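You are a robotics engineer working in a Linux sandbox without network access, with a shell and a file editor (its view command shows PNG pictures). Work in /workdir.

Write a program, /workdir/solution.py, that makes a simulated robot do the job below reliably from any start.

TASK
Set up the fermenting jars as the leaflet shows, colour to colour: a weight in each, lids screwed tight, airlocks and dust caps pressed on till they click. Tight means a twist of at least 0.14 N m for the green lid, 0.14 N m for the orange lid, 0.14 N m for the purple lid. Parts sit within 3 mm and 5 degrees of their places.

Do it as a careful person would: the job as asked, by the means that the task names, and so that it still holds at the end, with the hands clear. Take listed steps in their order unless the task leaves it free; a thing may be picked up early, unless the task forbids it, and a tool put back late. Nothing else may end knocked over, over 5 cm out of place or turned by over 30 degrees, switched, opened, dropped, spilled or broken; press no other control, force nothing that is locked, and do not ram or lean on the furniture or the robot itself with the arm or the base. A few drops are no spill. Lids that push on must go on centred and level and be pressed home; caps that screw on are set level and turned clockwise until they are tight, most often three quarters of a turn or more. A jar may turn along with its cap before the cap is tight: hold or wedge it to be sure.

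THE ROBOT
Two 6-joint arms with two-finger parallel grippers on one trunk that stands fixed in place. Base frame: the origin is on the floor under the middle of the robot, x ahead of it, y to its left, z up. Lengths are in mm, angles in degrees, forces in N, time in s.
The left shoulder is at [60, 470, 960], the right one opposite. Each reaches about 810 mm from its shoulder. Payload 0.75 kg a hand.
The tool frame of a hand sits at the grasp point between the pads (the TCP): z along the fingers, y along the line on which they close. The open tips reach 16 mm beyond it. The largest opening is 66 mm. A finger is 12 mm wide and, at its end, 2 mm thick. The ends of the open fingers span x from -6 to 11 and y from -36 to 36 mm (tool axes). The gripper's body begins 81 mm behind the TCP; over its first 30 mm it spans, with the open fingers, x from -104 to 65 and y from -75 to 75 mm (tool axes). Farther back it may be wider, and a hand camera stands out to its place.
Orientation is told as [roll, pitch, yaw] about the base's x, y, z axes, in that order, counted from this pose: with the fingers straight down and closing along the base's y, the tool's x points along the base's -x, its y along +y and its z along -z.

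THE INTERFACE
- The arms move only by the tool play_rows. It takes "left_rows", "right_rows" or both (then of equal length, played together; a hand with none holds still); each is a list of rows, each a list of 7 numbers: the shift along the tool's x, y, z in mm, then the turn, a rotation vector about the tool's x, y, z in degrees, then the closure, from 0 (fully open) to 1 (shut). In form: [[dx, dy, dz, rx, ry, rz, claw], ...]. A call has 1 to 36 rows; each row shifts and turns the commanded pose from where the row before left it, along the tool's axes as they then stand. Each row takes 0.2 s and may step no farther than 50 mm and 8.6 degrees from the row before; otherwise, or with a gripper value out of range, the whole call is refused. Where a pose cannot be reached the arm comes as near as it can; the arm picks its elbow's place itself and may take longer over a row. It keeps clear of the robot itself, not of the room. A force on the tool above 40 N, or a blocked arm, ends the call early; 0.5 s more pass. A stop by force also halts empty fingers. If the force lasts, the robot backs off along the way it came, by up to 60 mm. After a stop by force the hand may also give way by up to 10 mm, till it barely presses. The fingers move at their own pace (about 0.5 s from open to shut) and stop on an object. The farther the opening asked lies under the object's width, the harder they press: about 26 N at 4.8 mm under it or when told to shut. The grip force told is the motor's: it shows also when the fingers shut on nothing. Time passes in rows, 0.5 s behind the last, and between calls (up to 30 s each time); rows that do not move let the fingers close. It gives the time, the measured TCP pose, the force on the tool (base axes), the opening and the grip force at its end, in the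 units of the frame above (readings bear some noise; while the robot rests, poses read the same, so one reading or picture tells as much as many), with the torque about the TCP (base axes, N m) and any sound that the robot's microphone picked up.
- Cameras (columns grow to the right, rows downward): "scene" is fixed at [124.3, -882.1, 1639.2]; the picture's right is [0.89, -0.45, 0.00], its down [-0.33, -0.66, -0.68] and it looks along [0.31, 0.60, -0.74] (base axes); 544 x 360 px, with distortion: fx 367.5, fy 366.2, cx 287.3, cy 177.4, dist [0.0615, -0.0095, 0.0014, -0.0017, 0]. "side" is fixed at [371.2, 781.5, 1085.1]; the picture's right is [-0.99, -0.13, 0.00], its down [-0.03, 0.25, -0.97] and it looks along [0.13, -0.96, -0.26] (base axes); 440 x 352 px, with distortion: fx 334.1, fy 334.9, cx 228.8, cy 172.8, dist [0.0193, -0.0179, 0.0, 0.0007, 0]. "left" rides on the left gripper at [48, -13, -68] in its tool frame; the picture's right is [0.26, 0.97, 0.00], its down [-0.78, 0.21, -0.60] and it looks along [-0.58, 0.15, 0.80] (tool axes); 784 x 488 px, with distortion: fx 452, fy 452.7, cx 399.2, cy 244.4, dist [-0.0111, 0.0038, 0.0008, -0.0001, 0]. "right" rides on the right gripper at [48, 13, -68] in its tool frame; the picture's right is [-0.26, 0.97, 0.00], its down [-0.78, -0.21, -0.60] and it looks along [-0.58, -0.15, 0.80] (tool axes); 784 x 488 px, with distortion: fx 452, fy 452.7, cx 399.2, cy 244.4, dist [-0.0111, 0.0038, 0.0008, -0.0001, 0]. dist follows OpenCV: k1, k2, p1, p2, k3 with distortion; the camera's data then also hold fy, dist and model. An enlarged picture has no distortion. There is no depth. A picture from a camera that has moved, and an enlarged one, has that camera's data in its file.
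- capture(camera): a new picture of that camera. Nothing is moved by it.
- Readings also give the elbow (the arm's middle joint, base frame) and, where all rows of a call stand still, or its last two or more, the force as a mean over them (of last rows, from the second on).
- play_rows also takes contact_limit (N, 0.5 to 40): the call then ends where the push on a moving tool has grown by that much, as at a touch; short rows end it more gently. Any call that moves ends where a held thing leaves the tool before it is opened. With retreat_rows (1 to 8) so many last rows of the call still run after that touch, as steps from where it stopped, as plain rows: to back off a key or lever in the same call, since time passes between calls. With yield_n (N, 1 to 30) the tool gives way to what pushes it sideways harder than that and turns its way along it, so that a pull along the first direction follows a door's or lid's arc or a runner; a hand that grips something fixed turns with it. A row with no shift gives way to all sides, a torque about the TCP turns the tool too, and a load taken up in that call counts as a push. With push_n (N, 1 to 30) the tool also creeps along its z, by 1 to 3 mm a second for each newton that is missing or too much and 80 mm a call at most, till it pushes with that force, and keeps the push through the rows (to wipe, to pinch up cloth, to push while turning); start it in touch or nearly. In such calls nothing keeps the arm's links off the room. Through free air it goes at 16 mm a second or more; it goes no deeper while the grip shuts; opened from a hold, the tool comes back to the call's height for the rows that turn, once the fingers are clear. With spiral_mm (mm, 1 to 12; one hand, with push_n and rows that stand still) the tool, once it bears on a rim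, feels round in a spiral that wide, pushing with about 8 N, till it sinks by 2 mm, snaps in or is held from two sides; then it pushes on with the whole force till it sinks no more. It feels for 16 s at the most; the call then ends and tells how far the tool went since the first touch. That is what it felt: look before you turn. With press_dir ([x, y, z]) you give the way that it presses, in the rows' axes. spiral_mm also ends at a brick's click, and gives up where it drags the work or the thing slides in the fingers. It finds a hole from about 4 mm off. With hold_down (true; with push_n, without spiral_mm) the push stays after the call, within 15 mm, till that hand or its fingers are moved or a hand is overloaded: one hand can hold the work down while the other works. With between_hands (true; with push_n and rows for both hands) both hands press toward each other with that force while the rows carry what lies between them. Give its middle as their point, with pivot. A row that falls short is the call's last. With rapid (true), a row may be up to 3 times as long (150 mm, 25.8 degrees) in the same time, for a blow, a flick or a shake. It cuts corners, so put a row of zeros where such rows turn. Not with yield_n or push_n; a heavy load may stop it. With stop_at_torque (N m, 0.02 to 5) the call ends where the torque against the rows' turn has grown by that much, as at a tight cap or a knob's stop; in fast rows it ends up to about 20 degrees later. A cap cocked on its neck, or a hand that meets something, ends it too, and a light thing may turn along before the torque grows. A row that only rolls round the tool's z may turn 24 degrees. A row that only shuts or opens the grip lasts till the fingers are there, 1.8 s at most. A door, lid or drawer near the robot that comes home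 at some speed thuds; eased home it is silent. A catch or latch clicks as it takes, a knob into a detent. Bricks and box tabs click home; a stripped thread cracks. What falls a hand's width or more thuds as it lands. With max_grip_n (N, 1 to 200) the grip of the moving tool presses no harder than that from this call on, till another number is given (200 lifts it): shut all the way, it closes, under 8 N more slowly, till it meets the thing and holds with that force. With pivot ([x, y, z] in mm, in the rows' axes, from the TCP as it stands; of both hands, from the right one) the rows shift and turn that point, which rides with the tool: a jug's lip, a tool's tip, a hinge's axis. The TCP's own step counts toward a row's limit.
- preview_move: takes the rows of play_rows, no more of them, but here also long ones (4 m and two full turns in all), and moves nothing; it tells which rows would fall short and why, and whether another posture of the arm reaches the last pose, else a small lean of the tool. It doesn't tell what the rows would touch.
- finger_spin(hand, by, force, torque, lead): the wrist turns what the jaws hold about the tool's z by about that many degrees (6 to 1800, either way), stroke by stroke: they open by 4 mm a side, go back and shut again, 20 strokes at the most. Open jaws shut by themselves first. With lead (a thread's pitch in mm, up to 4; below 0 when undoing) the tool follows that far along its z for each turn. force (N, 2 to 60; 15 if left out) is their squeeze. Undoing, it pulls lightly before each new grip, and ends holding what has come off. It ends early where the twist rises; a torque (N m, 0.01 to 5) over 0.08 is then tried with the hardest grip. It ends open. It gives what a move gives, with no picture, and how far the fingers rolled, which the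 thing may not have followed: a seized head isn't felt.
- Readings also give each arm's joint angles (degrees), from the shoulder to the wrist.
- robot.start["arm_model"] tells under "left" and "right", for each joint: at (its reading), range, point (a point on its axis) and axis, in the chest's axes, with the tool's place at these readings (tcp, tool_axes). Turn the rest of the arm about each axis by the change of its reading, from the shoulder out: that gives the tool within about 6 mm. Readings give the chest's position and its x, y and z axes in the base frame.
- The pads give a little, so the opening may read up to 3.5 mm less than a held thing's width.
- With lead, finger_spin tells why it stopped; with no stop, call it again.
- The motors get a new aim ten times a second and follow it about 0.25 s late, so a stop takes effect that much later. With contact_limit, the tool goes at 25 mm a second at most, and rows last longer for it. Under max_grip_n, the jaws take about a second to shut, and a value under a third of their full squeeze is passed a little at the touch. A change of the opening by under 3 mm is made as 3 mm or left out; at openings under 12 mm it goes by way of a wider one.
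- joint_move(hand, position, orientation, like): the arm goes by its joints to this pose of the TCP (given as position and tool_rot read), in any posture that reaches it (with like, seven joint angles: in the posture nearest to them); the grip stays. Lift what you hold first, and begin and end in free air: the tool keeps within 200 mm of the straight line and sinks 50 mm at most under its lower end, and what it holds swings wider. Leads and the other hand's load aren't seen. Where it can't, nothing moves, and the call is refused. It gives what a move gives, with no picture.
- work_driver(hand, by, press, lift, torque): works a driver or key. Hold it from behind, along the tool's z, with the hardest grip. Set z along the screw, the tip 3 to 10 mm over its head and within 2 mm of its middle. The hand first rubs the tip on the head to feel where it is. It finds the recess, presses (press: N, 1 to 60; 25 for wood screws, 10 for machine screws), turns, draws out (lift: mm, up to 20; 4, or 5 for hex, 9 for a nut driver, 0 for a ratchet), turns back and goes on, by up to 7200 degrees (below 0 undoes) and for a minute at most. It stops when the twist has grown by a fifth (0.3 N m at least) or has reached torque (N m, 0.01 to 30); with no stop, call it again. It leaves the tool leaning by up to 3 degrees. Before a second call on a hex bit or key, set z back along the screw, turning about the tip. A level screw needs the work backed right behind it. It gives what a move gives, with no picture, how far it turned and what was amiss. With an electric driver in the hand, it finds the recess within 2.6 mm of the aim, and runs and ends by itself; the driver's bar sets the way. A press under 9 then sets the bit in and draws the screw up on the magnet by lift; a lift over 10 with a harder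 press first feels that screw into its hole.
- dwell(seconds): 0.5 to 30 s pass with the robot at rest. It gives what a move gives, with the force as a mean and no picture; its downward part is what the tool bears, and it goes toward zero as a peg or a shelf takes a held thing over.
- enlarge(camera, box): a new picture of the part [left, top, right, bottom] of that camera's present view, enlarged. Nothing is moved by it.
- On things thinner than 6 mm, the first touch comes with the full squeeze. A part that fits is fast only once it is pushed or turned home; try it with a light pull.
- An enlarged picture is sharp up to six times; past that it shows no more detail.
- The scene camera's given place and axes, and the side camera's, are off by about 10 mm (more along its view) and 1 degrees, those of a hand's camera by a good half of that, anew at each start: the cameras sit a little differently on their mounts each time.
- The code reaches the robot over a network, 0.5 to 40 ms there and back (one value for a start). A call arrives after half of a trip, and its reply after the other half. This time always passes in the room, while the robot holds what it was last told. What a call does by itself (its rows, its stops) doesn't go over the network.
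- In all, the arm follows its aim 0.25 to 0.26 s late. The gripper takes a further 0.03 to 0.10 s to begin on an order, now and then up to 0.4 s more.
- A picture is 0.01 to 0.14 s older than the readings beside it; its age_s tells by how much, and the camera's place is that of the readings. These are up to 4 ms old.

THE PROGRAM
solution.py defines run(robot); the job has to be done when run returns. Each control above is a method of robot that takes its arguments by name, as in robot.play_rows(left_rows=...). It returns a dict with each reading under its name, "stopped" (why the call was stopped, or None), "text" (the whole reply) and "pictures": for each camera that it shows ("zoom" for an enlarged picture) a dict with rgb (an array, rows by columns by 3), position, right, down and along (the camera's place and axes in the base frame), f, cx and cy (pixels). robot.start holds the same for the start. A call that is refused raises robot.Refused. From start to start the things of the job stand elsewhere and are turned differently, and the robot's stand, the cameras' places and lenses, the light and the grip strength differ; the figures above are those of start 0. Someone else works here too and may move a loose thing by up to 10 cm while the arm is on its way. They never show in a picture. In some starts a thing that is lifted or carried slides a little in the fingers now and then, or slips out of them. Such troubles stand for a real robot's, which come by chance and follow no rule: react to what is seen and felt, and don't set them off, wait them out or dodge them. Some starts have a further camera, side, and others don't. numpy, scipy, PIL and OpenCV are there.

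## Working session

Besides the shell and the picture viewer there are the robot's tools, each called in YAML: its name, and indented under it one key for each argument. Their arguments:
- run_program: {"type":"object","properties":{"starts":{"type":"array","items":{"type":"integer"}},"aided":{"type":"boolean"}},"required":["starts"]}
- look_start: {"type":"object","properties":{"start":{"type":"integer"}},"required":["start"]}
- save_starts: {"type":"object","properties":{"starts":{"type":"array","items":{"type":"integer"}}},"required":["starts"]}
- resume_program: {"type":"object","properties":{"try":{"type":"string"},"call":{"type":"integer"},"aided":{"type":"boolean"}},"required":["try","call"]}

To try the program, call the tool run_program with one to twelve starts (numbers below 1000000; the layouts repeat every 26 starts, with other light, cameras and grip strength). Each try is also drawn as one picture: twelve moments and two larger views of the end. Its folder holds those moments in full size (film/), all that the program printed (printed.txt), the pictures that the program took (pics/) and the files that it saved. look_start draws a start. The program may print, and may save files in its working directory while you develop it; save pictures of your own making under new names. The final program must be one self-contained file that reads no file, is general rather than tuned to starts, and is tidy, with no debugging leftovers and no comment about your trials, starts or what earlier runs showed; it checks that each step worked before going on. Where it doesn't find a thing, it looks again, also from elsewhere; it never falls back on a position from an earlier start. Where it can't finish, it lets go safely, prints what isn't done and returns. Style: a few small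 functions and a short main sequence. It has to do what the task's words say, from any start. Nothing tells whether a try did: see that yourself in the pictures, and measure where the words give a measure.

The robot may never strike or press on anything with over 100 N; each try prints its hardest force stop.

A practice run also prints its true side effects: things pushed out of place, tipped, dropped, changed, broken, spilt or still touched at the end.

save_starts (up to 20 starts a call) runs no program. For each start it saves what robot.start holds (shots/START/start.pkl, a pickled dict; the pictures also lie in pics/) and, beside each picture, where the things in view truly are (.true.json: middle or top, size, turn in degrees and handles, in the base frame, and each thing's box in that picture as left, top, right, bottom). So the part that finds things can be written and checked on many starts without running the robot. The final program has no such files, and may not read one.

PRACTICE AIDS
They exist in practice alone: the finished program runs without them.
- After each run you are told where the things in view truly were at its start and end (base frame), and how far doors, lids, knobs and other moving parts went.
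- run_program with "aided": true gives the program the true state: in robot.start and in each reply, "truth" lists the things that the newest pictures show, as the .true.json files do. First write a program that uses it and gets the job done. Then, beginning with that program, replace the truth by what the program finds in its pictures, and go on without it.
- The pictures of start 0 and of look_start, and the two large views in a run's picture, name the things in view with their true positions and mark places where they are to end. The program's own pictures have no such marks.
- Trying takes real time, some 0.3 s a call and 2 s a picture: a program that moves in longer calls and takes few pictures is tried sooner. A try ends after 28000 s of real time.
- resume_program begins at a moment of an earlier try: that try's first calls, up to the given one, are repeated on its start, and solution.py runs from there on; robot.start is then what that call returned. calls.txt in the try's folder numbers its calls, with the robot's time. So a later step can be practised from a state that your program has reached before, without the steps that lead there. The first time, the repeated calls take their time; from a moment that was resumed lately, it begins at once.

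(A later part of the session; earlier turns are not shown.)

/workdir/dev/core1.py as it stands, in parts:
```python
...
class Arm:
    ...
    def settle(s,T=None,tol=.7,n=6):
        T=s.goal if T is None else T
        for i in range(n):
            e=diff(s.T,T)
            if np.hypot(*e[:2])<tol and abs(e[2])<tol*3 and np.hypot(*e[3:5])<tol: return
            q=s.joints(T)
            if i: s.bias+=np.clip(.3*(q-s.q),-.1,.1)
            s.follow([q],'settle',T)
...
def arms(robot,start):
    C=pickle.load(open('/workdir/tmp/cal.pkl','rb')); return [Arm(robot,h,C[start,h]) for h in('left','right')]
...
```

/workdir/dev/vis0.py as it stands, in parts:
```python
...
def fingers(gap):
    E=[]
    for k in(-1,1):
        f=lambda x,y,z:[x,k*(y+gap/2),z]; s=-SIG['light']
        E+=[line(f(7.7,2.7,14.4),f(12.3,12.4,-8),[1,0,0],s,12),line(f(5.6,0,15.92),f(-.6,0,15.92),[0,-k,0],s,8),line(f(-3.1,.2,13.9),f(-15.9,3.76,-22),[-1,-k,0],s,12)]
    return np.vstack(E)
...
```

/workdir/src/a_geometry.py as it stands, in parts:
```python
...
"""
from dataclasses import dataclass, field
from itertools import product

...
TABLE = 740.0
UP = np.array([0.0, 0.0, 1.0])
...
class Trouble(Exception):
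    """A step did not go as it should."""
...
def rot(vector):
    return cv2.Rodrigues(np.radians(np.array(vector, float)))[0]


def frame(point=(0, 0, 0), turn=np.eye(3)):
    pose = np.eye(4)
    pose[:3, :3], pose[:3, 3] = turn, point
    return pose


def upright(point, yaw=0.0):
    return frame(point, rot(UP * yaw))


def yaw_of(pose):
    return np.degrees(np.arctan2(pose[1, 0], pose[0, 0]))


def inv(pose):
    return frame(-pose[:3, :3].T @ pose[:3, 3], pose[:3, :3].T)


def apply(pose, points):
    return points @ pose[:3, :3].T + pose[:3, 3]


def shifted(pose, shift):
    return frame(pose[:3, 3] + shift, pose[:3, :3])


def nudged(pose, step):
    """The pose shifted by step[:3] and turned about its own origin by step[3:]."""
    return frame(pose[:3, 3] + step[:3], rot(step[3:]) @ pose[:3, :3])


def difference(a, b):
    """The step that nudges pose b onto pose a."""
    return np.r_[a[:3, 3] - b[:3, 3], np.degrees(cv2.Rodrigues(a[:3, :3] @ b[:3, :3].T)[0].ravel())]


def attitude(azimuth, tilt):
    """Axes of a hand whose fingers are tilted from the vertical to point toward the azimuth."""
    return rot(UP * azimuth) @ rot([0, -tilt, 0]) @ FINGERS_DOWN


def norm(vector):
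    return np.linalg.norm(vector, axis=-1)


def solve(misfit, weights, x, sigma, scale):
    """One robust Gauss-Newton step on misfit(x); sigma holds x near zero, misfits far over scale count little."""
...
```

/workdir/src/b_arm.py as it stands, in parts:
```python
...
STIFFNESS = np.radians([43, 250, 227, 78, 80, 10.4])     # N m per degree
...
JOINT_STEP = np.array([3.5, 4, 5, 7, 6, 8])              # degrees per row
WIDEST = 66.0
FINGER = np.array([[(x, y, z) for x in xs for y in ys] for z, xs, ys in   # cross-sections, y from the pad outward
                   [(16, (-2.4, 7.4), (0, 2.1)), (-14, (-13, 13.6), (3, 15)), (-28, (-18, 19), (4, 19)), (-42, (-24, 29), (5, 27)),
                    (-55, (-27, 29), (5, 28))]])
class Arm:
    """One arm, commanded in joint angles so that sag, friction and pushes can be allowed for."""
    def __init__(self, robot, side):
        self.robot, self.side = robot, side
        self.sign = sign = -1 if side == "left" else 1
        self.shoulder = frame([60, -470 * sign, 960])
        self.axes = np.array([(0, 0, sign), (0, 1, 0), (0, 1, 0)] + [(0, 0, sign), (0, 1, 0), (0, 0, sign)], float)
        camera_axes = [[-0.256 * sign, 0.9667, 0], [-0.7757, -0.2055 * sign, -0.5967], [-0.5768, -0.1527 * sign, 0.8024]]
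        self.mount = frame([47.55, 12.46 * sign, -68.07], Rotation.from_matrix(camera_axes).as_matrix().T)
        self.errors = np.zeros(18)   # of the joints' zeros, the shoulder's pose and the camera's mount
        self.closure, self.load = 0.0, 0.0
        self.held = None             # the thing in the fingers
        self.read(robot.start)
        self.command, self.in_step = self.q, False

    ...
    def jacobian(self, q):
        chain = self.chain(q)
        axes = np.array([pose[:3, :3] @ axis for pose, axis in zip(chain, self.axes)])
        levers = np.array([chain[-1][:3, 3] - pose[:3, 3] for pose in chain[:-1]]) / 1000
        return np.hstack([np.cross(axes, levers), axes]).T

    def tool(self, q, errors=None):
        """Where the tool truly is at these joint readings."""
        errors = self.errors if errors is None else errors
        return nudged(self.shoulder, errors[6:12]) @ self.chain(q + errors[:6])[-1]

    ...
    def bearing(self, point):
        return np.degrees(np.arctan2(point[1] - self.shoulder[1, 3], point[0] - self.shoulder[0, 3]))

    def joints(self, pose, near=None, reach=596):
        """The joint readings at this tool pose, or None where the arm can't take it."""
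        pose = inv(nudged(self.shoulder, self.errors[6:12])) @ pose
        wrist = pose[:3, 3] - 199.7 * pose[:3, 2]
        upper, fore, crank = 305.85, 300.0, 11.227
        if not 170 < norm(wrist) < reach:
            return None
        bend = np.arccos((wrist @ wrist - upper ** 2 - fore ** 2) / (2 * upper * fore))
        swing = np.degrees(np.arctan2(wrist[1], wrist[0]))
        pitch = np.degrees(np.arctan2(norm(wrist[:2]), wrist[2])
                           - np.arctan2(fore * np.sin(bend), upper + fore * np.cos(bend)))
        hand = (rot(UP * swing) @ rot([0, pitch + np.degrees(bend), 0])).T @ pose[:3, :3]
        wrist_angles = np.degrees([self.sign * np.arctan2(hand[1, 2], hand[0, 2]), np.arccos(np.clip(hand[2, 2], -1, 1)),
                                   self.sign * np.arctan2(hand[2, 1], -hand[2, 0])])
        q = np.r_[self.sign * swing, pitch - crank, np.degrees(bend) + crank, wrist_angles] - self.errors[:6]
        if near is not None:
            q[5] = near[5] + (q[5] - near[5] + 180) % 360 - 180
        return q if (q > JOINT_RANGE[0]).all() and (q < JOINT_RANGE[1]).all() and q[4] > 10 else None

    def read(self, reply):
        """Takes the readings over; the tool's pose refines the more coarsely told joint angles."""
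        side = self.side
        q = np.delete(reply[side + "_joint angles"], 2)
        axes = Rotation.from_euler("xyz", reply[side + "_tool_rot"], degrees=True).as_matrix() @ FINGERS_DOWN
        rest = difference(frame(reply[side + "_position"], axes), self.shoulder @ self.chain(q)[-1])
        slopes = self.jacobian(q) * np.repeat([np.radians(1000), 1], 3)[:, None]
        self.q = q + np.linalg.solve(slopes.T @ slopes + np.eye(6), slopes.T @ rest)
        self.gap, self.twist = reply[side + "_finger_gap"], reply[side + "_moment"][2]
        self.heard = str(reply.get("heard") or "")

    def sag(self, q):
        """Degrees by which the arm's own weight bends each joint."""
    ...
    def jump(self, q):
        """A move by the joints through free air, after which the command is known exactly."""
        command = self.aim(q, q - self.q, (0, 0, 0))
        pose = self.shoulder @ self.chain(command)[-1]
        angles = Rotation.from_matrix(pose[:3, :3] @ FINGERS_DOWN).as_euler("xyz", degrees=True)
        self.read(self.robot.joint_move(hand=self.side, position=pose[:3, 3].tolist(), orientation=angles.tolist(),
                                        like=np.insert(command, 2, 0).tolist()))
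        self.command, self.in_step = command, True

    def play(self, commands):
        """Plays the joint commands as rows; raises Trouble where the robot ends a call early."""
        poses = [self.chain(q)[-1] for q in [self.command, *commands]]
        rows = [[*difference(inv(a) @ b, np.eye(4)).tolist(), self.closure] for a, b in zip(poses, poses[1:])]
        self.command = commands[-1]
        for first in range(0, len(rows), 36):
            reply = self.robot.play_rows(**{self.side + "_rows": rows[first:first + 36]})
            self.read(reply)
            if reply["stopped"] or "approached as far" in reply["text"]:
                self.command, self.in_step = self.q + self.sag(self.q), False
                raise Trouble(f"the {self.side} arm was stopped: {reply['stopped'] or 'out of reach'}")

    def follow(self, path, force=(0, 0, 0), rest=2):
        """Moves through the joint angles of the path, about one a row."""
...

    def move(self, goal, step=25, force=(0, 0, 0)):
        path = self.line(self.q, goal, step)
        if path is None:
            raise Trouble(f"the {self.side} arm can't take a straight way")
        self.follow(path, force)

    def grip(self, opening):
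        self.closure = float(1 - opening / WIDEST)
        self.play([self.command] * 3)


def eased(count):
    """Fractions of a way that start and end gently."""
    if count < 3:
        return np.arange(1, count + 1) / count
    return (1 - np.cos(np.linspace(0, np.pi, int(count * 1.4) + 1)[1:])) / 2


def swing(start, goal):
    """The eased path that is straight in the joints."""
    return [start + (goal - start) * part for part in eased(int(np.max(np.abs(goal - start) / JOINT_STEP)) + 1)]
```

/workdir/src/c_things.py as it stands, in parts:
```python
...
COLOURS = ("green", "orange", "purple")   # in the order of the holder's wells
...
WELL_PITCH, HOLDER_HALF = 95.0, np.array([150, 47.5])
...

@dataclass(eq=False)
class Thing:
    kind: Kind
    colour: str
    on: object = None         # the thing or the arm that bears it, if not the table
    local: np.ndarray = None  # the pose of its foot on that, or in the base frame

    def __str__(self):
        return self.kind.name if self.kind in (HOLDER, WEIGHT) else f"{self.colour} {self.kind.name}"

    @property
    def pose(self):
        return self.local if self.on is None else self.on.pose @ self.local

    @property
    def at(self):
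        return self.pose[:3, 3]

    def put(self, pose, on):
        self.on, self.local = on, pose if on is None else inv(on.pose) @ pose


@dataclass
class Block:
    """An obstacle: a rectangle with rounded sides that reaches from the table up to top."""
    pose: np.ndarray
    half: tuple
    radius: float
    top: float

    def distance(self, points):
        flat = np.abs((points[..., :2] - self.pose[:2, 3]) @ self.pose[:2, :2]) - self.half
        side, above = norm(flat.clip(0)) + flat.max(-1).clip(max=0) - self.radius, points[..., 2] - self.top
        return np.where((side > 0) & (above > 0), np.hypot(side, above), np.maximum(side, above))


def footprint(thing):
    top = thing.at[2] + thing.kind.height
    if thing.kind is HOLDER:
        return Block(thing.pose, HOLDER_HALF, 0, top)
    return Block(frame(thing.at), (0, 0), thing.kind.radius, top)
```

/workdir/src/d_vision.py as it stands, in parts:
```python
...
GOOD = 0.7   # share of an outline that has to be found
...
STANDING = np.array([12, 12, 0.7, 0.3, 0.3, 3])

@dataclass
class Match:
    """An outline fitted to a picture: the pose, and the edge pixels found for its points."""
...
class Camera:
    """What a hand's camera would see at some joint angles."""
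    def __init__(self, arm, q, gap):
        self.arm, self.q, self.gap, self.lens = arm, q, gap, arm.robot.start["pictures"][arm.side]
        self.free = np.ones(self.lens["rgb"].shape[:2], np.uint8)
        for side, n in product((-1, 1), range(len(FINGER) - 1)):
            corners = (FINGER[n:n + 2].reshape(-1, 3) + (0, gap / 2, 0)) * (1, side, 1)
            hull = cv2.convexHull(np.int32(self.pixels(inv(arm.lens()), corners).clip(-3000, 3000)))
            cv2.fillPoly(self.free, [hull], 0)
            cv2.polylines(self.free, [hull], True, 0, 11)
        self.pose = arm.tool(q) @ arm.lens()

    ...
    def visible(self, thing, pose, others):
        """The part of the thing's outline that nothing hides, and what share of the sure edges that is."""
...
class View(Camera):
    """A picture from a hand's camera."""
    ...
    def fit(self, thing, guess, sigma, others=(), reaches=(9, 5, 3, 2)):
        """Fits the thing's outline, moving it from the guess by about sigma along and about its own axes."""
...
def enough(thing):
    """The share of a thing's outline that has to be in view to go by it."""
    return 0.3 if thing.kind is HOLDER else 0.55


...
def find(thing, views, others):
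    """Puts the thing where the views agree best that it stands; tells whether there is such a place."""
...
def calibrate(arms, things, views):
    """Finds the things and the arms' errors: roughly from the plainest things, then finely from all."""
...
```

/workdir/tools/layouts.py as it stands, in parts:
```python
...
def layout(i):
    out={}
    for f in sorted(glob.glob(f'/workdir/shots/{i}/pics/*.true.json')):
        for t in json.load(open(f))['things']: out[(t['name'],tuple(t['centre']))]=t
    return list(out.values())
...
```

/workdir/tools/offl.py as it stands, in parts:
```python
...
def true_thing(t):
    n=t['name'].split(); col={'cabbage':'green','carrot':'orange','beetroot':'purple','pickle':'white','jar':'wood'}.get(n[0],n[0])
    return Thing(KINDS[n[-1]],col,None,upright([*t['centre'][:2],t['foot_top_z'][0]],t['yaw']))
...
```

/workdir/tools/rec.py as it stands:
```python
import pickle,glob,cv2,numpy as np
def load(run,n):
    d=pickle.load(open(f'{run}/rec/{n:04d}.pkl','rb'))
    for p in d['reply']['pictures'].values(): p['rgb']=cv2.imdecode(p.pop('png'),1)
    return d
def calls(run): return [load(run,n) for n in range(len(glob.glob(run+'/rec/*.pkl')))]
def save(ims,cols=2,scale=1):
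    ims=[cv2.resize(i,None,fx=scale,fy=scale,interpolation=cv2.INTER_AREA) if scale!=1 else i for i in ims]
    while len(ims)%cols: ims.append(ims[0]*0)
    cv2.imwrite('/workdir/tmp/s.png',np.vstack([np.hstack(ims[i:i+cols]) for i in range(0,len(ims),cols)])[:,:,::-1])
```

```bash
cd /workdir && python3 - <<'EOF'
import re
p='src/a_geometry.py'; s=open(p).read()
s=s.replace("from dataclasses import dataclass, field\nfrom itertools import product","from dataclasses import dataclass\nfrom itertools import islice, product")
s=s.replace('''def nudged(pose, step):''','''def backed(pose, by):
    """A tool pose drawn back along its fingers."""
    return shifted(pose, -by * pose[:3, 2])


def nudged(pose, step):''')
open(p,'w').write(s)

p='src/b_arm.py'; s=open(p).read()
s=s.replace('''        self.errors = np.zeros(18)   # of''','''        self.optics = robot.start["pictures"][side]
        self.errors = np.zeros(18)   # of''')
s=s.replace('''        self.closure, self.load = 0.0, 0.0
''','''        self.closure, self.load, self.heard = 0.0, 0.0, ""
''')
s=s.replace('''        self.heard = str(reply.get("heard") or "")''','''        self.heard += str(reply.get("heard") or "")''')
s=s.replace('''    def move(self, goal, step=25, force=(0, 0, 0)):''','''    def ascent(self, start, height):
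        """The path from the joint angles start up to a height, drawn in where the reach ends; or None."""
        begin, path = self.tool(start), [start]
        rise = max(0, height - begin[2, 3])
        for part in eased(int(np.ceil(rise / 25))):
            pose = shifted(begin, UP * rise * part)
            wrist = (backed(pose, WRIST) - nudged(self.shoulder, self.errors[6:12]))[:3, 3]
            inward = min(0, np.sqrt(599 ** 2 - wrist[2] ** 2) / norm(wrist[:2]) - 1) * wrist * (1, 1, 0)
            path.append(self.joints(shifted(pose, inward), path[-1], reach=603))
            if path[-1] is None:
                return None
        return path

    def move(self, goal, step=25, force=(0, 0, 0)):''')
s=s.replace('''    def grip(self, opening):''','''    def settle(self, goal, within=1.0):
        """Corrects a sideways miss of the goal."""
        for _ in range(4):
            if norm((self.pose - goal)[:2, 3]) > within:
                self.move(goal)

    def grip(self, opening):''')
s=s.replace("199.7 * pose[:3, 2]","WRIST * pose[:3, 2]").replace("WIDEST = 66.0\n","WRIST = 199.7                                            # from the wrist's middle to the TCP\nWIDEST = 66.0\n")
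open(p,'w').write(s)

p='src/d_vision.py'; s=open(p).read()
s=s.replace('arm, q, gap, arm.robot.start["pictures"][arm.side]','arm, q, gap, arm.optics')
open(p,'w').write(s)

p='src/c_things.py'; s=open(p).read()
i=s.index('@dataclass\nclass Kind'); j=s.index('@dataclass\nclass Block')
s=s[:i]+'''@dataclass(eq=False)
class Kind:
    name: str
    outline: callable
    radius: float
    height: float
    paint_z: float            # height of the middle of its coloured surface
    grip_z: float             # height of the pads above its foot
    width: float = 0.0        # the opening that reads when it is held
    opening: float = WIDEST   # the opening to take it with
    weight: float = 0.0
    rest_z: float = TABLE     # where its foot is before it is taken
    side: str = "right"       # the arm that usually fits it
    tilts: tuple = (0,)       # tilts of the hand that suit it, the best first
    base: "Kind" = None       # what it goes on
    seat_z: float = 0.0       # height of its foot above the foot of that, when home
    travel: float = 0.0       # how far it goes down from the first touch till it is home

    @property
    def home_z(self):
        return self.base.home_z + self.seat_z if self.base else TABLE


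HOLDER = Kind("holder", holder_outline, 47.5, 30, 30, grip_z=23, weight=6.5, tilts=(35, 40, 45, 30, 50))
JAR = Kind("jar", jar_outline, 30, 110, 63, grip_z=78, width=59, weight=3.3, side="left",
           tilts=(35, 40, 30, 45, 50), base=HOLDER, seat_z=6, travel=24)
WEIGHT = Kind("weight", weight_outline, 21, 26, 7, grip_z=19, width=13, opening=23, weight=0.4,
              tilts=(0, 10), base=JAR, seat_z=82, travel=28)
LID = Kind("lid", lid_outline, 30, 28, 14, grip_z=10, width=57.5, tilts=(0, 10, 20, 30), base=JAR, seat_z=97, travel=13)
AIRLOCK = Kind("airlock", airlock_outline, 16, 72, 21, grip_z=42, width=29, opening=48, rest_z=TABLE + 6,
               tilts=(20, 25, 30, 35, 40, 45, 50, 55), base=LID, seat_z=14, travel=14)
CAP = Kind("dust cap", cap_outline, 19.5, 18, 15, grip_z=12, width=37, opening=58, side="left",
           tilts=(20, 25, 30, 35, 40, 45, 50), base=AIRLOCK, seat_z=59, travel=13)


@dataclass(eq=False)
class Thing:
    kind: Kind
    colour: str
    on: object = None         # the thing or the arm that bears it, if not the table
    local: np.ndarray = None  # the pose of its foot on that, or in the base frame
    target: "Thing" = None    # what it belongs on
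    done: bool = False

    def __str__(self):
        if self.kind is WEIGHT:
            return f"weight for the {self.target}"
        return self.kind.name if self.kind is HOLDER else f"{self.colour} {self.kind.name}"

    @property
    def pose(self):
        return self.local if self.on is None else self.on.pose @ self.local

    @property
    def at(self):
        return self.pose[:3, 3]

    @property
    def seat(self):
        """Where its foot belongs."""
        well = WELL_PITCH * (COLOURS.index(self.colour) - 1) if self.kind is JAR else 0
        return apply(self.target.pose, np.array([well, 0, self.kind.seat_z]))

    def put(self, pose, on):
        self.on, self.local = on, pose if on is None else inv(on.pose) @ pose


'''+s[j:]
open(p,'w').write(s)
EOF
cat > src/e_bench.py <<'EOF'


# ---------------------------------------------------------------- getting about and looking

def box(*ranges):
    """Points on the faces of a box."""
    points = np.array(list(product(*(np.linspace(low, high, int((high - low) / 15) + 2) for low, high in ranges))))
    return points[((points == points.min(0)) | (points == points.max(0))).any(1)]


HAND = np.vstack([box((-27, 29), (-62, 62), (-80, -55)), box((-20, 20), (-75, 75), (-110, -80)),
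                  box((-106, -50), (-30, 30), (-150, -102)), box((25, 68), (-30, 30), (-92, -60)),
                  box((-35, 35), (-35, 35), (-170, -110))])
TABLE_TOP = Block(frame(), (2000, 2000), 0, TABLE)
SURROUNDINGS = [Block(frame([950, 350, 0]), (200, 500), 0, 950), Block(frame([550, 620, 0]), (300, 200), 0, 900)]
HOMES = {"left": frame([300, 330, 1020], attitude(-30, 0)), "right": frame([330, -450, 1000], attitude(5, 0))}
SURVEY = {"right": [(523, -376, 1000, -49, -20), (574, -416, 1000, 68, 0), (315, -447, 920, 66, -10),
                    (547, -325, 960, 12, -10), (513, -353, 1000, 68, -20), (355, -291, 960, 55, -20),
                    (417, -93, 960, 41, 10), (375, -62, 960, 16, 0)],
          "left": [(338, 124, 1000, -46, -20), (397, 89, 960, -101, -20), (488, 103, 960, -112, 20),
                   (473, 116, 960, -74, 20), (490, 210, 960, -57, -10), (431, 187, 960, -3, -10),
                   (445, 155, 1000, 20, -20), (424, 183, 960, 30, 0)]}   # TCP, azimuth and tilt
IN_VIEW = np.array([(0, 0, 80), (-25, 0, 130), (-55, 0, 190), (-90, 0, 260)])   # in the tool frame, near to far


def clearance(poses, opening, blocks, held=None):
    """How near a hand at these poses comes to the blocks, and its body to the table."""
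    finger = np.linspace(FINGER[:-1], FINGER[1:], 3).reshape(-1, 3) + (0, opening / 2, 0)
    parts = [HAND, finger, finger * (1, -1, 1)]
    if held:
        half = HOLDER_HALF if held.kind is HOLDER else [0.9 * held.kind.radius] * 2
        parts.append(apply(held.local, box((-half[0], half[0]), (-half[1], half[1]), (0, 0))))
    points = np.array([apply(pose, np.vstack(parts)) for pose in poses])
    lowest_body, points = points[:, :len(HAND), 2].min(), points.reshape(-1, 3)
    gaps = [block.distance(points[points[:, 2] < block.top + 25]).min(initial=25) for block in blocks]
    return min(lowest_body - TABLE, *gaps)


class Bench:
    """The two arms, and what is known of the things on the table."""

    def __init__(self, robot):
        self.arms = [Arm(robot, side) for side in ("left", "right")]
        self.busy, self.fixtures = None, list(SURROUNDINGS)
        self.holder, self.parts = Thing(HOLDER, "orange"), []
        made = {(HOLDER, colour): self.holder for colour in COLOURS}
        for kind in (JAR, WEIGHT, LID, AIRLOCK, CAP):
            for colour in COLOURS[::-1] if kind.side == "left" else COLOURS:   # the arm's farthest well first
                made[kind, colour] = Thing(kind, "white" if kind is WEIGHT else colour, target=made[kind.base, colour])
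                self.parts.append(made[kind, colour])

    @property
    def known(self):
        return [thing for thing in [self.holder, *self.parts] if thing.local is not None]

    def arms_for(self, kind):
        return sorted(self.arms, key=lambda arm: arm.side != kind.side)

    def blocks(self, *but):
        return self.fixtures + [footprint(thing) for thing in self.known if thing not in but]

    def go(self, arm, goal):
        """Moves to the joint angles goal, rising as far as it takes to pass over everything."""
        if self.busy is not arm:
            self.withdraw()
        self.busy, blocks = arm, self.blocks(arm.held) + [TABLE_TOP]
        for height in np.arange(min(arm.pose[2, 3], arm.tool(goal)[2, 3]), 1120, 25):
            up, down = arm.ascent(arm.q, height), arm.ascent(goal, height)
            if up and down:
                across = swing(up[-1], down[-1])
                room = [clearance(map(arm.tool, path), arm.gap, blocks, arm.held) for path in (across, up + down)]
                if room[0] > 20 and room[1] > min(2, clearance([arm.pose], arm.gap, blocks, arm.held) - 1):
                    return arm.follow(up[1:] + across + down[-2::-1], rest=3)
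        raise Trouble(f"the {arm.side} arm finds no free way")

    def withdraw(self):
        if self.busy:
            self.go(self.busy, self.busy.joints(HOMES[self.busy.side]))
        self.busy = None

    def look(self, arm, q):
        if np.abs(q - arm.q).max() > 1.5:
            self.go(arm, q)
        return View(arm)

    def survey(self):
        for arm in self.arms:
            arm.jump(arm.joints(HOMES[arm.side]))
        views = [self.look(arm, arm.joints(frame(row[:3], attitude(*row[3:]))))
                 for arm in self.arms[::-1] for row in SURVEY[arm.side]]
        things = sorted([self.holder, *self.parts], key=lambda thing: thing.kind is WEIGHT)
        calibrate(self.arms, things, views)
        for thing in things:
            if thing.local is None:
                self.search(thing, np.mean([other.at for other in self.known if other.kind is thing.kind] or [(550, -100, 0)], 0))
        rack = [thing.at for thing in things if thing.kind is AIRLOCK]
        along = rack[2] - rack[1]
        self.fixtures.append(Block(upright(np.mean(rack, 0), np.degrees(np.arctan2(along[1], along[0]))), (98, 22), 0, TABLE + 21))

    def vantages(self, arm, point, attitudes, spots=IN_VIEW):
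        """Free joint angles from which the point is in view: a list, near to far, for each attitude."""
        others = [attitude(arm.bearing(point) + turn, tilt) for turn in (0, -40, 40, -80, 80) for tilt in (15, 0, 30)]
        for axes in [*attitudes, *others]:
            angles = (arm.joints(frame(point - axes @ spot, axes)) for spot in spots)
            yield (q for q in angles if q is not None and clearance([arm.tool(q)], WIDEST, self.blocks()) > 8)

    def measure(self, view, thing, sigma=STANDING):
        """Corrects the thing's place from a picture; tells whether it is there."""
        match = view.fit(thing, thing.pose, sigma, self.known)
        if match.quality > GOOD:
            thing.put(upright(match.pose[:3, 3], yaw_of(match.pose)), thing.on)
        return match.quality > GOOD

    def locate(self, arm, thing, *attitudes, sigma=STANDING):
        """Measures the thing's place from close by, if it can be with one of these attitudes of the hand."""
        shows = lambda q: Camera(arm, q, WIDEST).visible(thing, thing.pose, self.known)[1] > enough(thing) + 0.15
        places = (next(filter(shows, row), None) for row in self.vantages(arm, thing.at + UP * thing.kind.grip_z, attitudes))
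        for q in islice((q for q in places if q is not None), 3):
            view = self.look(arm, q)
            if self.measure(view, thing, sigma) or (thing.on is None and find(thing, [view], self.known)):
                return
        if thing.on is not None:
            raise Trouble(f"the {thing} can't be seen in its place")
        self.search(thing, thing.at)

    def search(self, thing, start):
        """Looks over the table for a thing, from the point start outward."""
        grid = [np.array([x, y, TABLE]) for x, y in product((380, 540, 700), range(-500, 341, 140))]
        for point in [np.r_[start[:2], TABLE], *sorted(grid, key=lambda point: norm((point - start)[:2]))]:
            arm = self.arms[int(point[1] < 0)]
            for q in islice((q for row in self.vantages(arm, point, [], IN_VIEW[:1:-1]) for q in row), 1):
                if find(thing, [self.look(arm, q)], self.known):
                    return
        raise Trouble(f"the {thing} is nowhere to be seen")
EOF
cat > src/f_steps.py <<'EOF'


# ---------------------------------------------------------------- planning

WORK_PLACE = upright([368, -80, TABLE], -90)   # of the holder: both arms reach all its wells there
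PAD = np.array([0, 0, 10.0])                   # the middle of the pads in the tool frame
APPROACH, LIFT = 70, 35
ANY_TILT = (0, 15, 30, 40)


@dataclass
class Way:
    """How a thing gets somewhere: the arm, its poses for taking it and for setting it, and a score."""
    arm: Arm
    take: np.ndarray
    put: np.ndarray
    score: float


def hand_on(kind, foot, azimuth, tilt):
    axes = attitude(azimuth, tilt)
    return frame(foot + UP * kind.grip_z - axes @ PAD, axes)


def room_for(arm, pose, opening, blocks):
    """The clearance of a hand that comes to this pose along its fingers; below zero if it can't."""
    poses = [backed(pose, by) for by in (0, APPROACH / 2, APPROACH)]
    if any(arm.joints(pose) is None for pose in [*poses, shifted(pose, UP * (LIFT + 10))]):
        return -np.inf
    return min(clearance(poses, opening, blocks), 16) - 5


def best_hold(arm, kind, foot, tilt, blocks):
    """The score and the pose of the roomiest hold on a thing that stands at foot."""
    best = (-np.inf, None)
    for turn in sorted(range(-60, 61, 10) if tilt > 15 else range(-160, 161, 20), key=abs):
        if 11 - abs(turn) / 30 > best[0]:
            pose = hand_on(kind, foot, arm.bearing(foot) + turn, tilt)
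            room = room_for(arm, pose, kind.opening, blocks)
            if room > 0 and room - abs(turn) / 30 > best[0]:
                best = (room - abs(turn) / 30, pose)
    return best


def plan(bench, part, start, goal, tilts, blocks):
    """The best way to bring the part from start to goal, or None."""
    for arm in bench.arms_for(part.kind):
        best = Way(arm, None, None, -np.inf)
        for rank, tilt in enumerate(tilts):
            if 11 - rank > best.score:
                second, put = best_hold(arm, part.kind, goal, tilt, blocks)
                first, take = best_hold(arm, part.kind, start, tilt, blocks) if put is not None else (second, None)
                best = max(best, Way(arm, take, put, min(first, second) - rank), key=lambda way: way.score)
        if best.take is not None:
            return best
    return None


def plan_fitting(bench, part):
    return plan(bench, part, part.at, part.seat, part.kind.tilts, bench.blocks(part, part.target))


def usable(bench, part, foot):
    """Whether a part that stands at foot leaves the work place free and can be fitted from there in its turn."""
    kind, well = part.kind, part
    while well.kind is not JAR:
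        well = well.target
    seat = apply(WORK_PLACE, np.array([WELL_PITCH * (COLOURS.index(well.colour) - 1), 0, kind.home_z - TABLE]))
    holder = Block(WORK_PLACE, HOLDER_HALF, 0, TABLE + HOLDER.height)
    jars = Block(WORK_PLACE, (WELL_PITCH, 0), JAR.radius, max(kind.home_z + kind.height, JAR.home_z + JAR.height))
    later = [footprint(other) for other in bench.parts[bench.parts.index(part) + 1:] if other.on is None]
    return holder.distance(foot) > kind.radius + 12 and any(
        best_hold(arm, kind, seat, tilt, bench.fixtures)[1] is not None
        and best_hold(arm, kind, foot, tilt, bench.fixtures + later + [holder, jars])[1] is not None
        for arm in bench.arms_for(kind) for tilt in kind.tilts)


def plan_parking(bench, part):
    """A way to the nearest free spot from which the part can be fitted, or None."""
    spots = np.array([(x, y, TABLE) for x, y in product(range(300, 621, 20), range(-510, 331, 20))])
    blocks = bench.blocks(part)
    spots = spots[np.min([block.distance(spots) for block in blocks], 0) > part.kind.radius + 25]
    for spot in sorted(spots, key=lambda spot: norm(spot - part.at)):
        way = usable(bench, part, spot) and plan(bench, part, part.at, spot, ANY_TILT, blocks)
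        if way:
            return way
    return None


HOLDER_HOLDS = [((0, -39.3, 0), 180, 16), ((47.5, 0, 0), 90, 33), ((-47.5, 0, 0), 90, 33), ((0, -39.3, 0), 0, 16)]


def plan_bringing(bench, holder):
    """A way to carry the holder by the wood beside its middle well, and the width of that wood."""
    for (point, azimuth, width), arm, tilt in product(HOLDER_HOLDS, bench.arms_for(HOLDER), HOLDER.tilts):
        hold = hand_on(HOLDER, np.array(point), azimuth, tilt)
        ends = [place @ hold for place in (holder.pose, WORK_PLACE)]
        if all(room_for(arm, pose, width + 18, bench.blocks(holder)) > 0 for pose in ends):
            HOLDER.width, HOLDER.opening = width, width + 18
            return Way(arm, *ends, 0)
    return None


# ---------------------------------------------------------------- handling

IN_HAND = np.array([4, 0.5, 5, 1, 6, 1e-3])
SEATED = np.array([5, 5, 3, 1, 1, 1e-3])
TIGHT = 0.28   # N m as read: the twist asked for, the wrist's friction and a margin


def check_grip(arm):
    if abs(arm.gap - arm.held.kind.width) > 4.5:
        raise Trouble(f"the {arm.held} isn't in the fingers")


def grasp(arm, thing, pose):
    """Closes the fingers on a thing, coming along them to the pose."""
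    if thing.kind.opening < WIDEST:
        arm.grip(thing.kind.opening)
    arm.move(backed(pose, thing.kind.grip_z * -1 + thing.kind.height + 14), step=12)
    arm.settle(backed(pose, thing.kind.grip_z * -1 + thing.kind.height + 14), within=1.5)
    arm.move(pose, step=8)
    arm.settle(pose, within=2)
    arm.grip(0)
    arm.held, thing.origin = thing, (thing.pose, thing.on)
    check_grip(arm)


def take(bench, thing, planner):
    """Looks where the thing is now, takes it in the way that the planner gives, and lifts it."""
    for _ in range(4):
        way, before = planner(bench, thing), thing.pose
        if way is None:
            raise Trouble(f"there is no way to take the {thing}")
        bench.locate(way.arm, thing, way.take[:3, :3])
        if norm(difference(thing.pose, before)) < 5:
            break
    else:
        raise Trouble(f"the {thing} isn't seen at one place")
    arm, pose = way.arm, thing.pose @ inv(before) @ way.take
    if np.abs(arm.joints(backed(pose, APPROACH), reach=603) - arm.q).max() > 4:
        bench.go(arm, arm.joints(backed(pose, APPROACH), reach=603))
    grasp(arm, thing, pose)
    if thing.kind is not HOLDER:
        across = pose[:3, 1]
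        centred = thing.at + across * (across @ (arm.pose[:3, 3] - thing.at))
        thing.put(upright(centred, np.degrees(np.arctan2(-across[0], across[1]))), arm)
    thing.put(thing.pose, arm)
    arm.load = thing.kind.weight
    arm.move(shifted(pose, UP * LIFT), step=8)
    check_grip(arm)
    return way


def holding(arm, pose, foot):
    """The tool pose, turned about as the given one, at which the held thing stands upright at foot."""
    axes = rot(np.degrees(np.cross((pose @ arm.held.local)[:3, 2], UP))) @ pose[:3, :3]
    return frame(foot - axes @ arm.held.local[:3, 3], axes)


def measure_held(bench, arm):
    """Corrects from a picture how the thing lies in the fingers."""
    check_grip(arm)
    thing, view = arm.held, View(arm)
    match = view.fit(thing, thing.pose, IN_HAND, reaches=(12, 8, 5, 3, 2))
    if match.quality > GOOD:
        thing.put(match.pose, arm)


def lower(bench, arm, pose, foot, travel):
    """Lowers the held thing till it is on its way into its seat at foot; gives the tool pose that belongs there."""
    thing = arm.held
    bench.go(arm, arm.joints(shifted(pose, UP * (travel + 15)), reach=603))
    for _ in range(3):
        measure_held(bench, arm)
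        pose = holding(arm, pose, foot)
        arm.move(shifted(pose, UP * (travel + 5)), step=6)
        arm.settle(shifted(pose, UP * (travel + 5)))
        arm.move(pose, step=4)
        arm.load = 0
        arm.move(pose, force=-2 * UP)
        for angle in range(0, 720, 60):
            if thing.at[2] - foot[2] < max(travel - 4, 4):
                return pose
            arm.move(shifted(pose, rot(UP * angle)[0] * (2 + angle / 240) + UP * (travel - 4)), force=-2 * UP)
        arm.load = thing.kind.weight
        arm.move(shifted(pose, UP * (travel + 15)), step=8)
    raise Trouble(f"the {thing} doesn't go in")


def press(arm, pose):
    """Presses the held part, harder and harder, till it clicks."""
    for force in (6, 11, 16, 22, 28):
        if "snap" in arm.heard:
            return
        arm.move(shifted(pose, UP * max(0, arm.pose[2, 3] - pose[2, 3] - 3)), force=-force * UP)
    if "snap" not in arm.heard:
        raise Trouble(f"the {arm.held} didn't click")


def release(arm, on):
    """Takes the push off, lets the held thing go where it stands and draws the hand back."""
    thing, pose = arm.held, arm.pose
    arm.load = 0
    arm.follow([arm.q])
    arm.grip(thing.kind.opening)
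    arm.held = None
    thing.put(upright(thing.at, yaw_of(thing.pose)), on)
    arm.move(backed(pose, APPROACH), step=12)
    if thing.kind.opening < WIDEST:
        arm.grip(WIDEST)


def screw(bench, lid):
    """Turns the lid clockwise, stroke by stroke, till it is tight; pressing it down keeps the jar from turning."""
    arm = bench.arms[1]
    at_start = lambda z: np.r_[arm.joints(hand_on(LID, np.r_[lid.at[:2], z], 0, 0), reach=603)[:5], -165]
    for _ in range(4):
        bench.go(arm, at_start(lid.at[2] + 35))
        grasp(arm, lid, arm.tool(at_start(lid.at[2])))
        q, twists = at_start(lid.seat[2]), [0]
        arm.follow([q], force=-20 * UP)
        lid.put(lid.pose, arm)
        while q[5] < 160 and min(twists[-2:]) < TIGHT:
            q = q + [0, 0, 0, 0, 0, 30]
            arm.follow([q], force=-20 * UP)
            twists.append(arm.twist)
        release(arm, lid.target)
        if min(twists[-2:]) >= TIGHT:
            return
    raise Trouble(f"the {lid} doesn't get tight")


# ---------------------------------------------------------------- the steps of the job

def park(bench, part):
    way = take(bench, part, plan_parking)
    lower(bench, way.arm, way.put, apply(way.put, PAD) - UP * part.kind.grip_z, 0)
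    release(way.arm, None)


def clear_away(bench, part):
    if not usable(bench, part, part.at):
        park(bench, part)


def bring_holder(bench):
    holder = bench.holder
    arm = take(bench, holder, plan_bringing).arm
    start, end = (shifted(place, UP * 50) for place in (holder.origin[0], WORK_PLACE))
    detours = [nudged(start, difference(end, start) * part - [0, aside, 0, 0, 0, 0])
               for aside in range(0, 121, 20) for part in (0.5, 0.3, 0.15)]
    routes = [[place @ inv(holder.local) for place in (start, via, end)] for via in detours]
    swept = lambda route: [nudged(a, difference(b, a) * part) for a, b in zip(route, route[1:]) for part in np.linspace(0, 1, 9)]
    room = lambda route: min(clearance(swept(route), arm.gap, bench.blocks(holder), holder), 15)
    for pose in max(routes, key=room):
        arm.move(pose, step=12)
        check_grip(arm)
    arm.move(WORK_PLACE @ inv(holder.local), step=6)
    release(arm, None)
    bench.locate(arm, holder)


def fit_part(bench, part):
    kind = part.kind
    if part.on is None:
        if plan_fitting(bench, part) is None:
            park(bench, part)
        way = plan_fitting(bench, part)
        bench.locate(way.arm, part.target, way.put[:3, :3])
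        way = take(bench, part, plan_fitting)
        way.arm.heard = ""
        pose = lower(bench, way.arm, way.put, part.seat, kind.travel)
        if kind in (AIRLOCK, CAP):
            press(way.arm, pose)
        release(way.arm, part.target)
    if kind is LID:
        screw(bench, part)
    if kind is not WEIGHT:
        bench.locate(bench.busy, part, bench.busy.pose[:3, :3], sigma=SEATED)
    if norm(part.at - part.seat) > 3:
        raise Trouble(f"the {part} isn't seated")
    part.done = True
EOF
```

```text
(no output)
```

```bash
cd /workdir && python3 - <<'EOF'
p='src/c_things.py'; s=open(p).read()
s=s.replace('''    done: bool = False
''','''    origin: "Thing" = None    # itself as it stood when it was last taken
    done: bool = False
''')
open(p,'w').write(s)
p='src/a_geometry.py'; s=open(p).read()
s=s.replace("import dataclass\n","import dataclass, replace\n")
open(p,'w').write(s)
p='src/b_arm.py'; s=open(p).read()
s=s.replace('''        self.held = None             # the thing in the fingers
''','''        self.held = None             # the thing in the fingers
        self.took = None             # the tool pose at which that was taken
''')
s=s.replace("self.command, self.in_step = self.q, False","self.command = self.q").replace("self.command, self.in_step = command, True","self.command = command").replace("self.command, self.in_step = self.q + self.sag(self.q), False","self.command = self.q + self.sag(self.q)")
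open(p,'w').write(s)
p='src/f_steps.py'; s=open(p).read()
s=s.replace('''def check_grip(arm):
    if abs(arm.gap - arm.held.kind.width) > 4.5:
''','''def gripped(arm):
    return abs(arm.gap - arm.held.kind.width) < 4.5


def check_grip(arm):
    if not gripped(arm):
''')
s=s.replace('''    arm.move(backed(pose, thing.kind.grip_z * -1 + thing.kind.height + 14), step=12)
    arm.settle(backed(pose, thing.kind.grip_z * -1 + thing.kind.height + 14), within=1.5)
''','''    over = backed(pose, thing.kind.height - thing.kind.grip_z + 14)
    arm.move(over, step=12)
    arm.settle(over, within=1.5)
''')
s=s.replace("arm.held, thing.origin = thing, (thing.pose, thing.on)","arm.held, arm.took, thing.origin = thing, pose, replace(thing)")
s=s.replace("holder.origin[0]","holder.origin.pose")
s+='''

def shove(arm, start, goal):
    """Pushes along a straight way in short strokes, making up for the arm's give with more force."""
    way, force = difference(goal, start), np.zeros(3)
    for part in np.linspace(0, 1, int(norm(way[:3]) / 12) + 2):
        pose = nudged(start, way * part)
        arm.move(pose, force=force)
        levers = arm.jacobian(arm.q)[:2]
        force[:2] += 0.6 * np.linalg.solve(levers / STIFFNESS @ levers.T, (pose - arm.pose)[:2, 3] / 1000)
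        force *= min(1, 25 / norm(force))
    arm.follow([arm.q])


def slide_back(bench, place):
    """Pushes the holder back to its place with the tips of the open fingers."""
    arm, holder = bench.arms[1], bench.holder
    hand = frame([0, -HOLDER_HALF[1] - 13, 29], attitude(90, 45))
    for _ in range(6):
        bench.locate(arm, holder)
        rest = difference(place, holder.pose)
        if rest[0] < 15:
            break
        start, goal = holder.pose @ hand, nudged(holder.pose, rest * min(1, 90 / rest[0])) @ hand
        bench.go(arm, arm.joints(backed(start, 50), reach=603))
        arm.move(backed(start, 6), step=8)
        shove(arm, start, goal)
        holder.put(upright(np.r_[(arm.pose @ inv(hand))[:2, 3], TABLE], yaw_of(goal @ inv(hand))), None)
        arm.move(backed(arm.pose, APPROACH), step=12)
    if norm(rest[:2]) > 40 or abs(rest[5]) > 25:
        raise Trouble("the holder is not back in its place")


def recover(bench):
    """Gets the working arm clear and in step again, and puts back what it still holds."""
    arm = bench.busy
    thing, arm.load = arm.held, 0
    if thing and (thing.origin.on or not gripped(arm)):
        arm.held = None
        arm.grip(thing.kind.opening)
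        thing.put(thing.origin.pose if thing.origin.on else upright([*thing.at[:2], thing.kind.rest_z], yaw_of(thing.pose)), thing.origin.on)
    arm.follow(arm.ascent(arm.q, arm.pose[2, 3] + 60) or [arm.q])
    arm.jump(arm.q)
    if arm.held:
        lower(bench, arm, arm.took, thing.origin.at, 15)
        release(arm, None)
    arm.grip(WIDEST)


def attempt(bench, step, *arguments):
    """Does a step, starting it afresh a few times if it goes wrong."""
    for tries_left in (3, 2, 1, 0):
        try:
            return step(bench, *arguments)
        except Trouble as trouble:
            print(f"{step.__name__}: {trouble}")
            recover(bench)
            if not tries_left:
                raise
'''
open(p,'w').write(s)
EOF
cat > tools/sim.py <<'EOF'
# kinematic dry run of the whole program on the true layouts: no robot, no vision
import sys,types,time,pickle,copy; sys.path.insert(0,'/workdir/tools')
import os; os.environ['SRC']='a_geometry b_arm c_things d_vision e_bench f_steps'
exec(open('/workdir/tools/offl.py').read())
from layouts import layout
START=pickle.load(open('/workdir/shots/0/start.pkl','rb'))
EV=[]; ST=dict(calls=0,rows=0,pics=0); VERB=os.environ.get('V')
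def follow(s,path,force=(0,0,0),rest=2):
    assert all(q is not None for q in path); ST['calls']+=1; ST['rows']+=len(path)+rest
    if len(path): s.q=np.array(path[-1])
    s.twist=0.3 if s.q[5]>-100 else 0
    if force[2]<-10: s.heard='snap'
def jump(s,q): s.q=q
NEAR=[None]
def grip(s,o): s.gap=o if o else NEAR[0].kind.width; ST['calls']+=1
Arm.follow,Arm.jump,Arm.grip=follow,jump,grip
_grasp=grasp
def desc(arm,pose): return f"{arm.side[0]} t{np.degrees(np.arccos(np.clip(-pose[2,2],-1,1))):.0f} a{(np.degrees(np.arctan2(-pose[0,1],-pose[1,1]))*-1+180-arm.bearing(pose[:3,3])+180)%360-180:.0f}"
def grasp(arm,thing,pose):
    NEAR[0]=thing; _grasp(arm,thing,pose)
    if VERB: print('  grasp',thing,thing.at,desc(arm,pose),arm.q.round())
_release=release
def release(arm,on):
    if VERB: print('    release',arm.held.at,desc(arm,arm.pose),arm.q.round())
    _release(arm,on)
class View(Camera):
    def __init__(s,arm): super().__init__(arm,arm.q,arm.gap); ST['pics']+=1
    def fit(s,thing,guess,sigma,others=(),reaches=None):
        if VERB: print('     see',thing,round(s.visible(thing,guess,others)[1],2),desc(s.arm,s.arm.pose),round(norm(s.pose[:3,3]-guess[:3,3])))
        return Match(guess,1.)
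_park=park
def park(bench,part):
    a=part.at; _park(bench,part); EV.append(f'park {part.colour[0]}{part.kind.name[0]} {norm(part.at-a):.0f}')
def setup(i,jit=None):
    b=Bench(types.SimpleNamespace(start=START)); T=[true_thing(t) for t in layout(i)]
    for th in [b.holder]+b.parts:
        t=next(t for t in T if t.kind is th.kind and (t.colour==th.colour or t.kind is HOLDER)); T.remove(t); th.local=t.local
    for a in b.arms: a.q=a.joints(HOMES[a.side]); a.gap=66
    rack=[t.at for t in b.parts if t.kind is AIRLOCK]; al=rack[2]-rack[1]
    b.fixtures.append(Block(upright(np.mean(rack,0),np.degrees(np.arctan2(al[1],al[0]))),(98,22),0,761)); return b
def dry(i):
    b=setup(i); EV.clear(); ST.update(calls=0,rows=0,pics=0); t0=time.time(); place=b.holder.pose; w='?'
    try:
        for p in b.parts: w=f'clear {p}'; clear_away(b,p)
        w='bring'; bring_holder(b); EV.append(f'holder w{HOLDER.width} {b.busy.side}')
        for p in b.parts: w=f'fit {p}'; fit_part(b,p)
        w='slide'; slide_back(b,place); b.withdraw(); res='ok'
    except Exception as e:
        res=f'FAIL {w}: {e!r}'
        if VERB: raise
    print(i,res,f'{time.time()-t0:.0f}s',ST,EV,flush=True)
if __name__=='__main__':
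    for i in (map(int,sys.argv[1:]) if sys.argv[1:] else range(26)): dry(i)
EOF
V=1 python3 tools/sim.py 0 2>&1 | tail -130
```

```text
     see weight for the green jar 1.0 r t0 a0 174
  grasp weight for the green jar [418. -69. 740.] r t0 a0 [48. 51. 66.  0. 63.  0.]
     see weight for the green jar 0.62 r t0 a0 109
    release [460. -70. 740.] r t0 a0 [45. 57. 53.  0. 70.  0.]
     see purple dust cap 1.0 l t0 a0 167
  grasp purple dust cap [400.  89. 740.] l t0 a0 [48. 46. 76. -0. 57.  0.]
     see purple dust cap 0.75 l t0 a0 103
    release [400. 110. 740.] l t0 a0 [47. 44. 82.  0. 55.  0.]
     see orange dust cap 1.0 l t15 a0 166
  grasp orange dust cap [369.  23. 740.] l t15 a0 [55. 44. 84.  0. 38.  0.]
     see orange dust cap 0.85 l t15 a40 101
    release [460.  30. 740.] l t15 a40 [ 51.  56.  59. -13.  55.  50.]
     see holder 0.55 r t35 a45 171
  grasp holder [ 630. -124.  740.] r t35 a39 [ 26.  58.  59.  37.  44. -70.]
    release [368. -80. 740.] r t35 a35 [  45.   32.  113.   72.   25. -110.]
     see holder 0.57 r t15 a0 230
     see holder 0.52 l t40 a-4 169
     see purple jar 0.75 l t40 a0 259
  grasp purple jar [534.  90. 740.] l t40 a0 [39. 38. 89. -0. 13.  0.]
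     see purple jar 0.67 l t40 a0 138
    release [ 368. -175.  746.] l t40 a0 [64. 60. 44.  0. 36. -0.]
     see purple jar 0.72 l t40 a0 259
     see holder 0.51 l t15 a0 297
     see orange jar 0.72 l t40 a38 322
  grasp orange jar [675. 144. 740.] l t40 a30 [ 35.  61.  42. -32.  47.  53.]
     see orange jar 0.36 l t40 a0 138
    release [368. -80. 746.] l t40 a0 [61. 41. 81. -0. 17.  0.]
Traceback (most recent call last):
  File "/workdir/tools/sim.py", line 53, in <module>
    for i in (map(int,sys.argv[1:]) if sys.argv[1:] else range(26)): dry(i)
                                                                     ~~~^^^
  File "/workdir/tools/sim.py", line 46, in dry
    for p in b.parts: w=f'fit {p}'; fit_part(b,p)
                                    ~~~~~~~~^^^^^
  File "solution", line 1172, in fit_part
  File "solution", line 876, in locate
Trouble: the orange jar can't be seen in its place
```

```bash
cd /workdir && rm -f tmp/s.png && python3 - <<'EOF'
import pickle,sys; sys.path.insert(0,'tools')
from rec import *
L=pickle.load(open('runs/010_start18/log.pkl','rb'))
for i,l in enumerate(L): print(i,l['tag'],l['cam'],l['T'][:3,3].round(),l['gap'])
L2=pickle.load(open('runs/011_start18/log.pkl','rb'))
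for i,l in enumerate(L2): print(i,l['tag'],l['cam'],l['T'][:3,3].round(),l['gap'])
save([L[i]['pic']['rgb'] for i in (9,10,13,14,16,24)]+[L2[i]['pic']['rgb'] for i in (1,3)],2,0.9)
EOF
```

```text
0 beet left [530. 173. 910.] 66.0
1 beet left [530. 174. 872.] 66.0
2 beet left [530. 174. 852.] 66.0
3 beet side [530. 174. 852.] 66.0
4 beet left [531. 174. 853.] 52.4
5 beet left [530. 176. 897.] 52.2
6 beet holder left [ 323. -155.  889.] 52.2
7 beet holder left [ 323. -156.  860.] 52.2
8 beet holder left [ 322. -154.  912.] 66.0
9 carrot left [684. 196. 911.] 66.0
10 carrot left [683. 195. 873.] 66.0
11 carrot left [684. 195. 840.] 66.0
12 carrot left [684. 195. 840.] 59.3
13 carrot left [683. 196. 877.] 59.3
14 carrot holder left [322. -60. 873.] 59.3
15 carrot holder left [322. -61. 845.] 59.3
16 carrot holder left [322. -59. 901.] 66.0
17 cabb left [555. 330. 910.] 66.0
18 cabb left [554. 330. 873.] 66.0
19 cabb left [554. 330. 852.] 66.0
20 cabb left [554. 330. 852.] 53.1
21 cabb left [554. 331. 898.] 51.8
22 cabb holder left [323.  33. 888.] 51.8
23 cabb holder left [325.  34. 859.] 51.8
24 cabb holder left [323.  34. 917.] 65.8
0 weight right [448. -55. 769.] 13.6
1 beet right [ 325. -155.  903.] 13.6
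2 weight right [ 325. -154.  857.] 13.6
3 weight right [ 325. -154.  905.] 21.4
4 purple lid right [ 323. -158.  896.] 57.7
5 purple lid right [ 323. -157.  880.] 57.7
6 purple lid beet right [ 322. -157.  867.] 57.7
7 purple lid beet holder right [ 323. -159.  864.] 57.5
```

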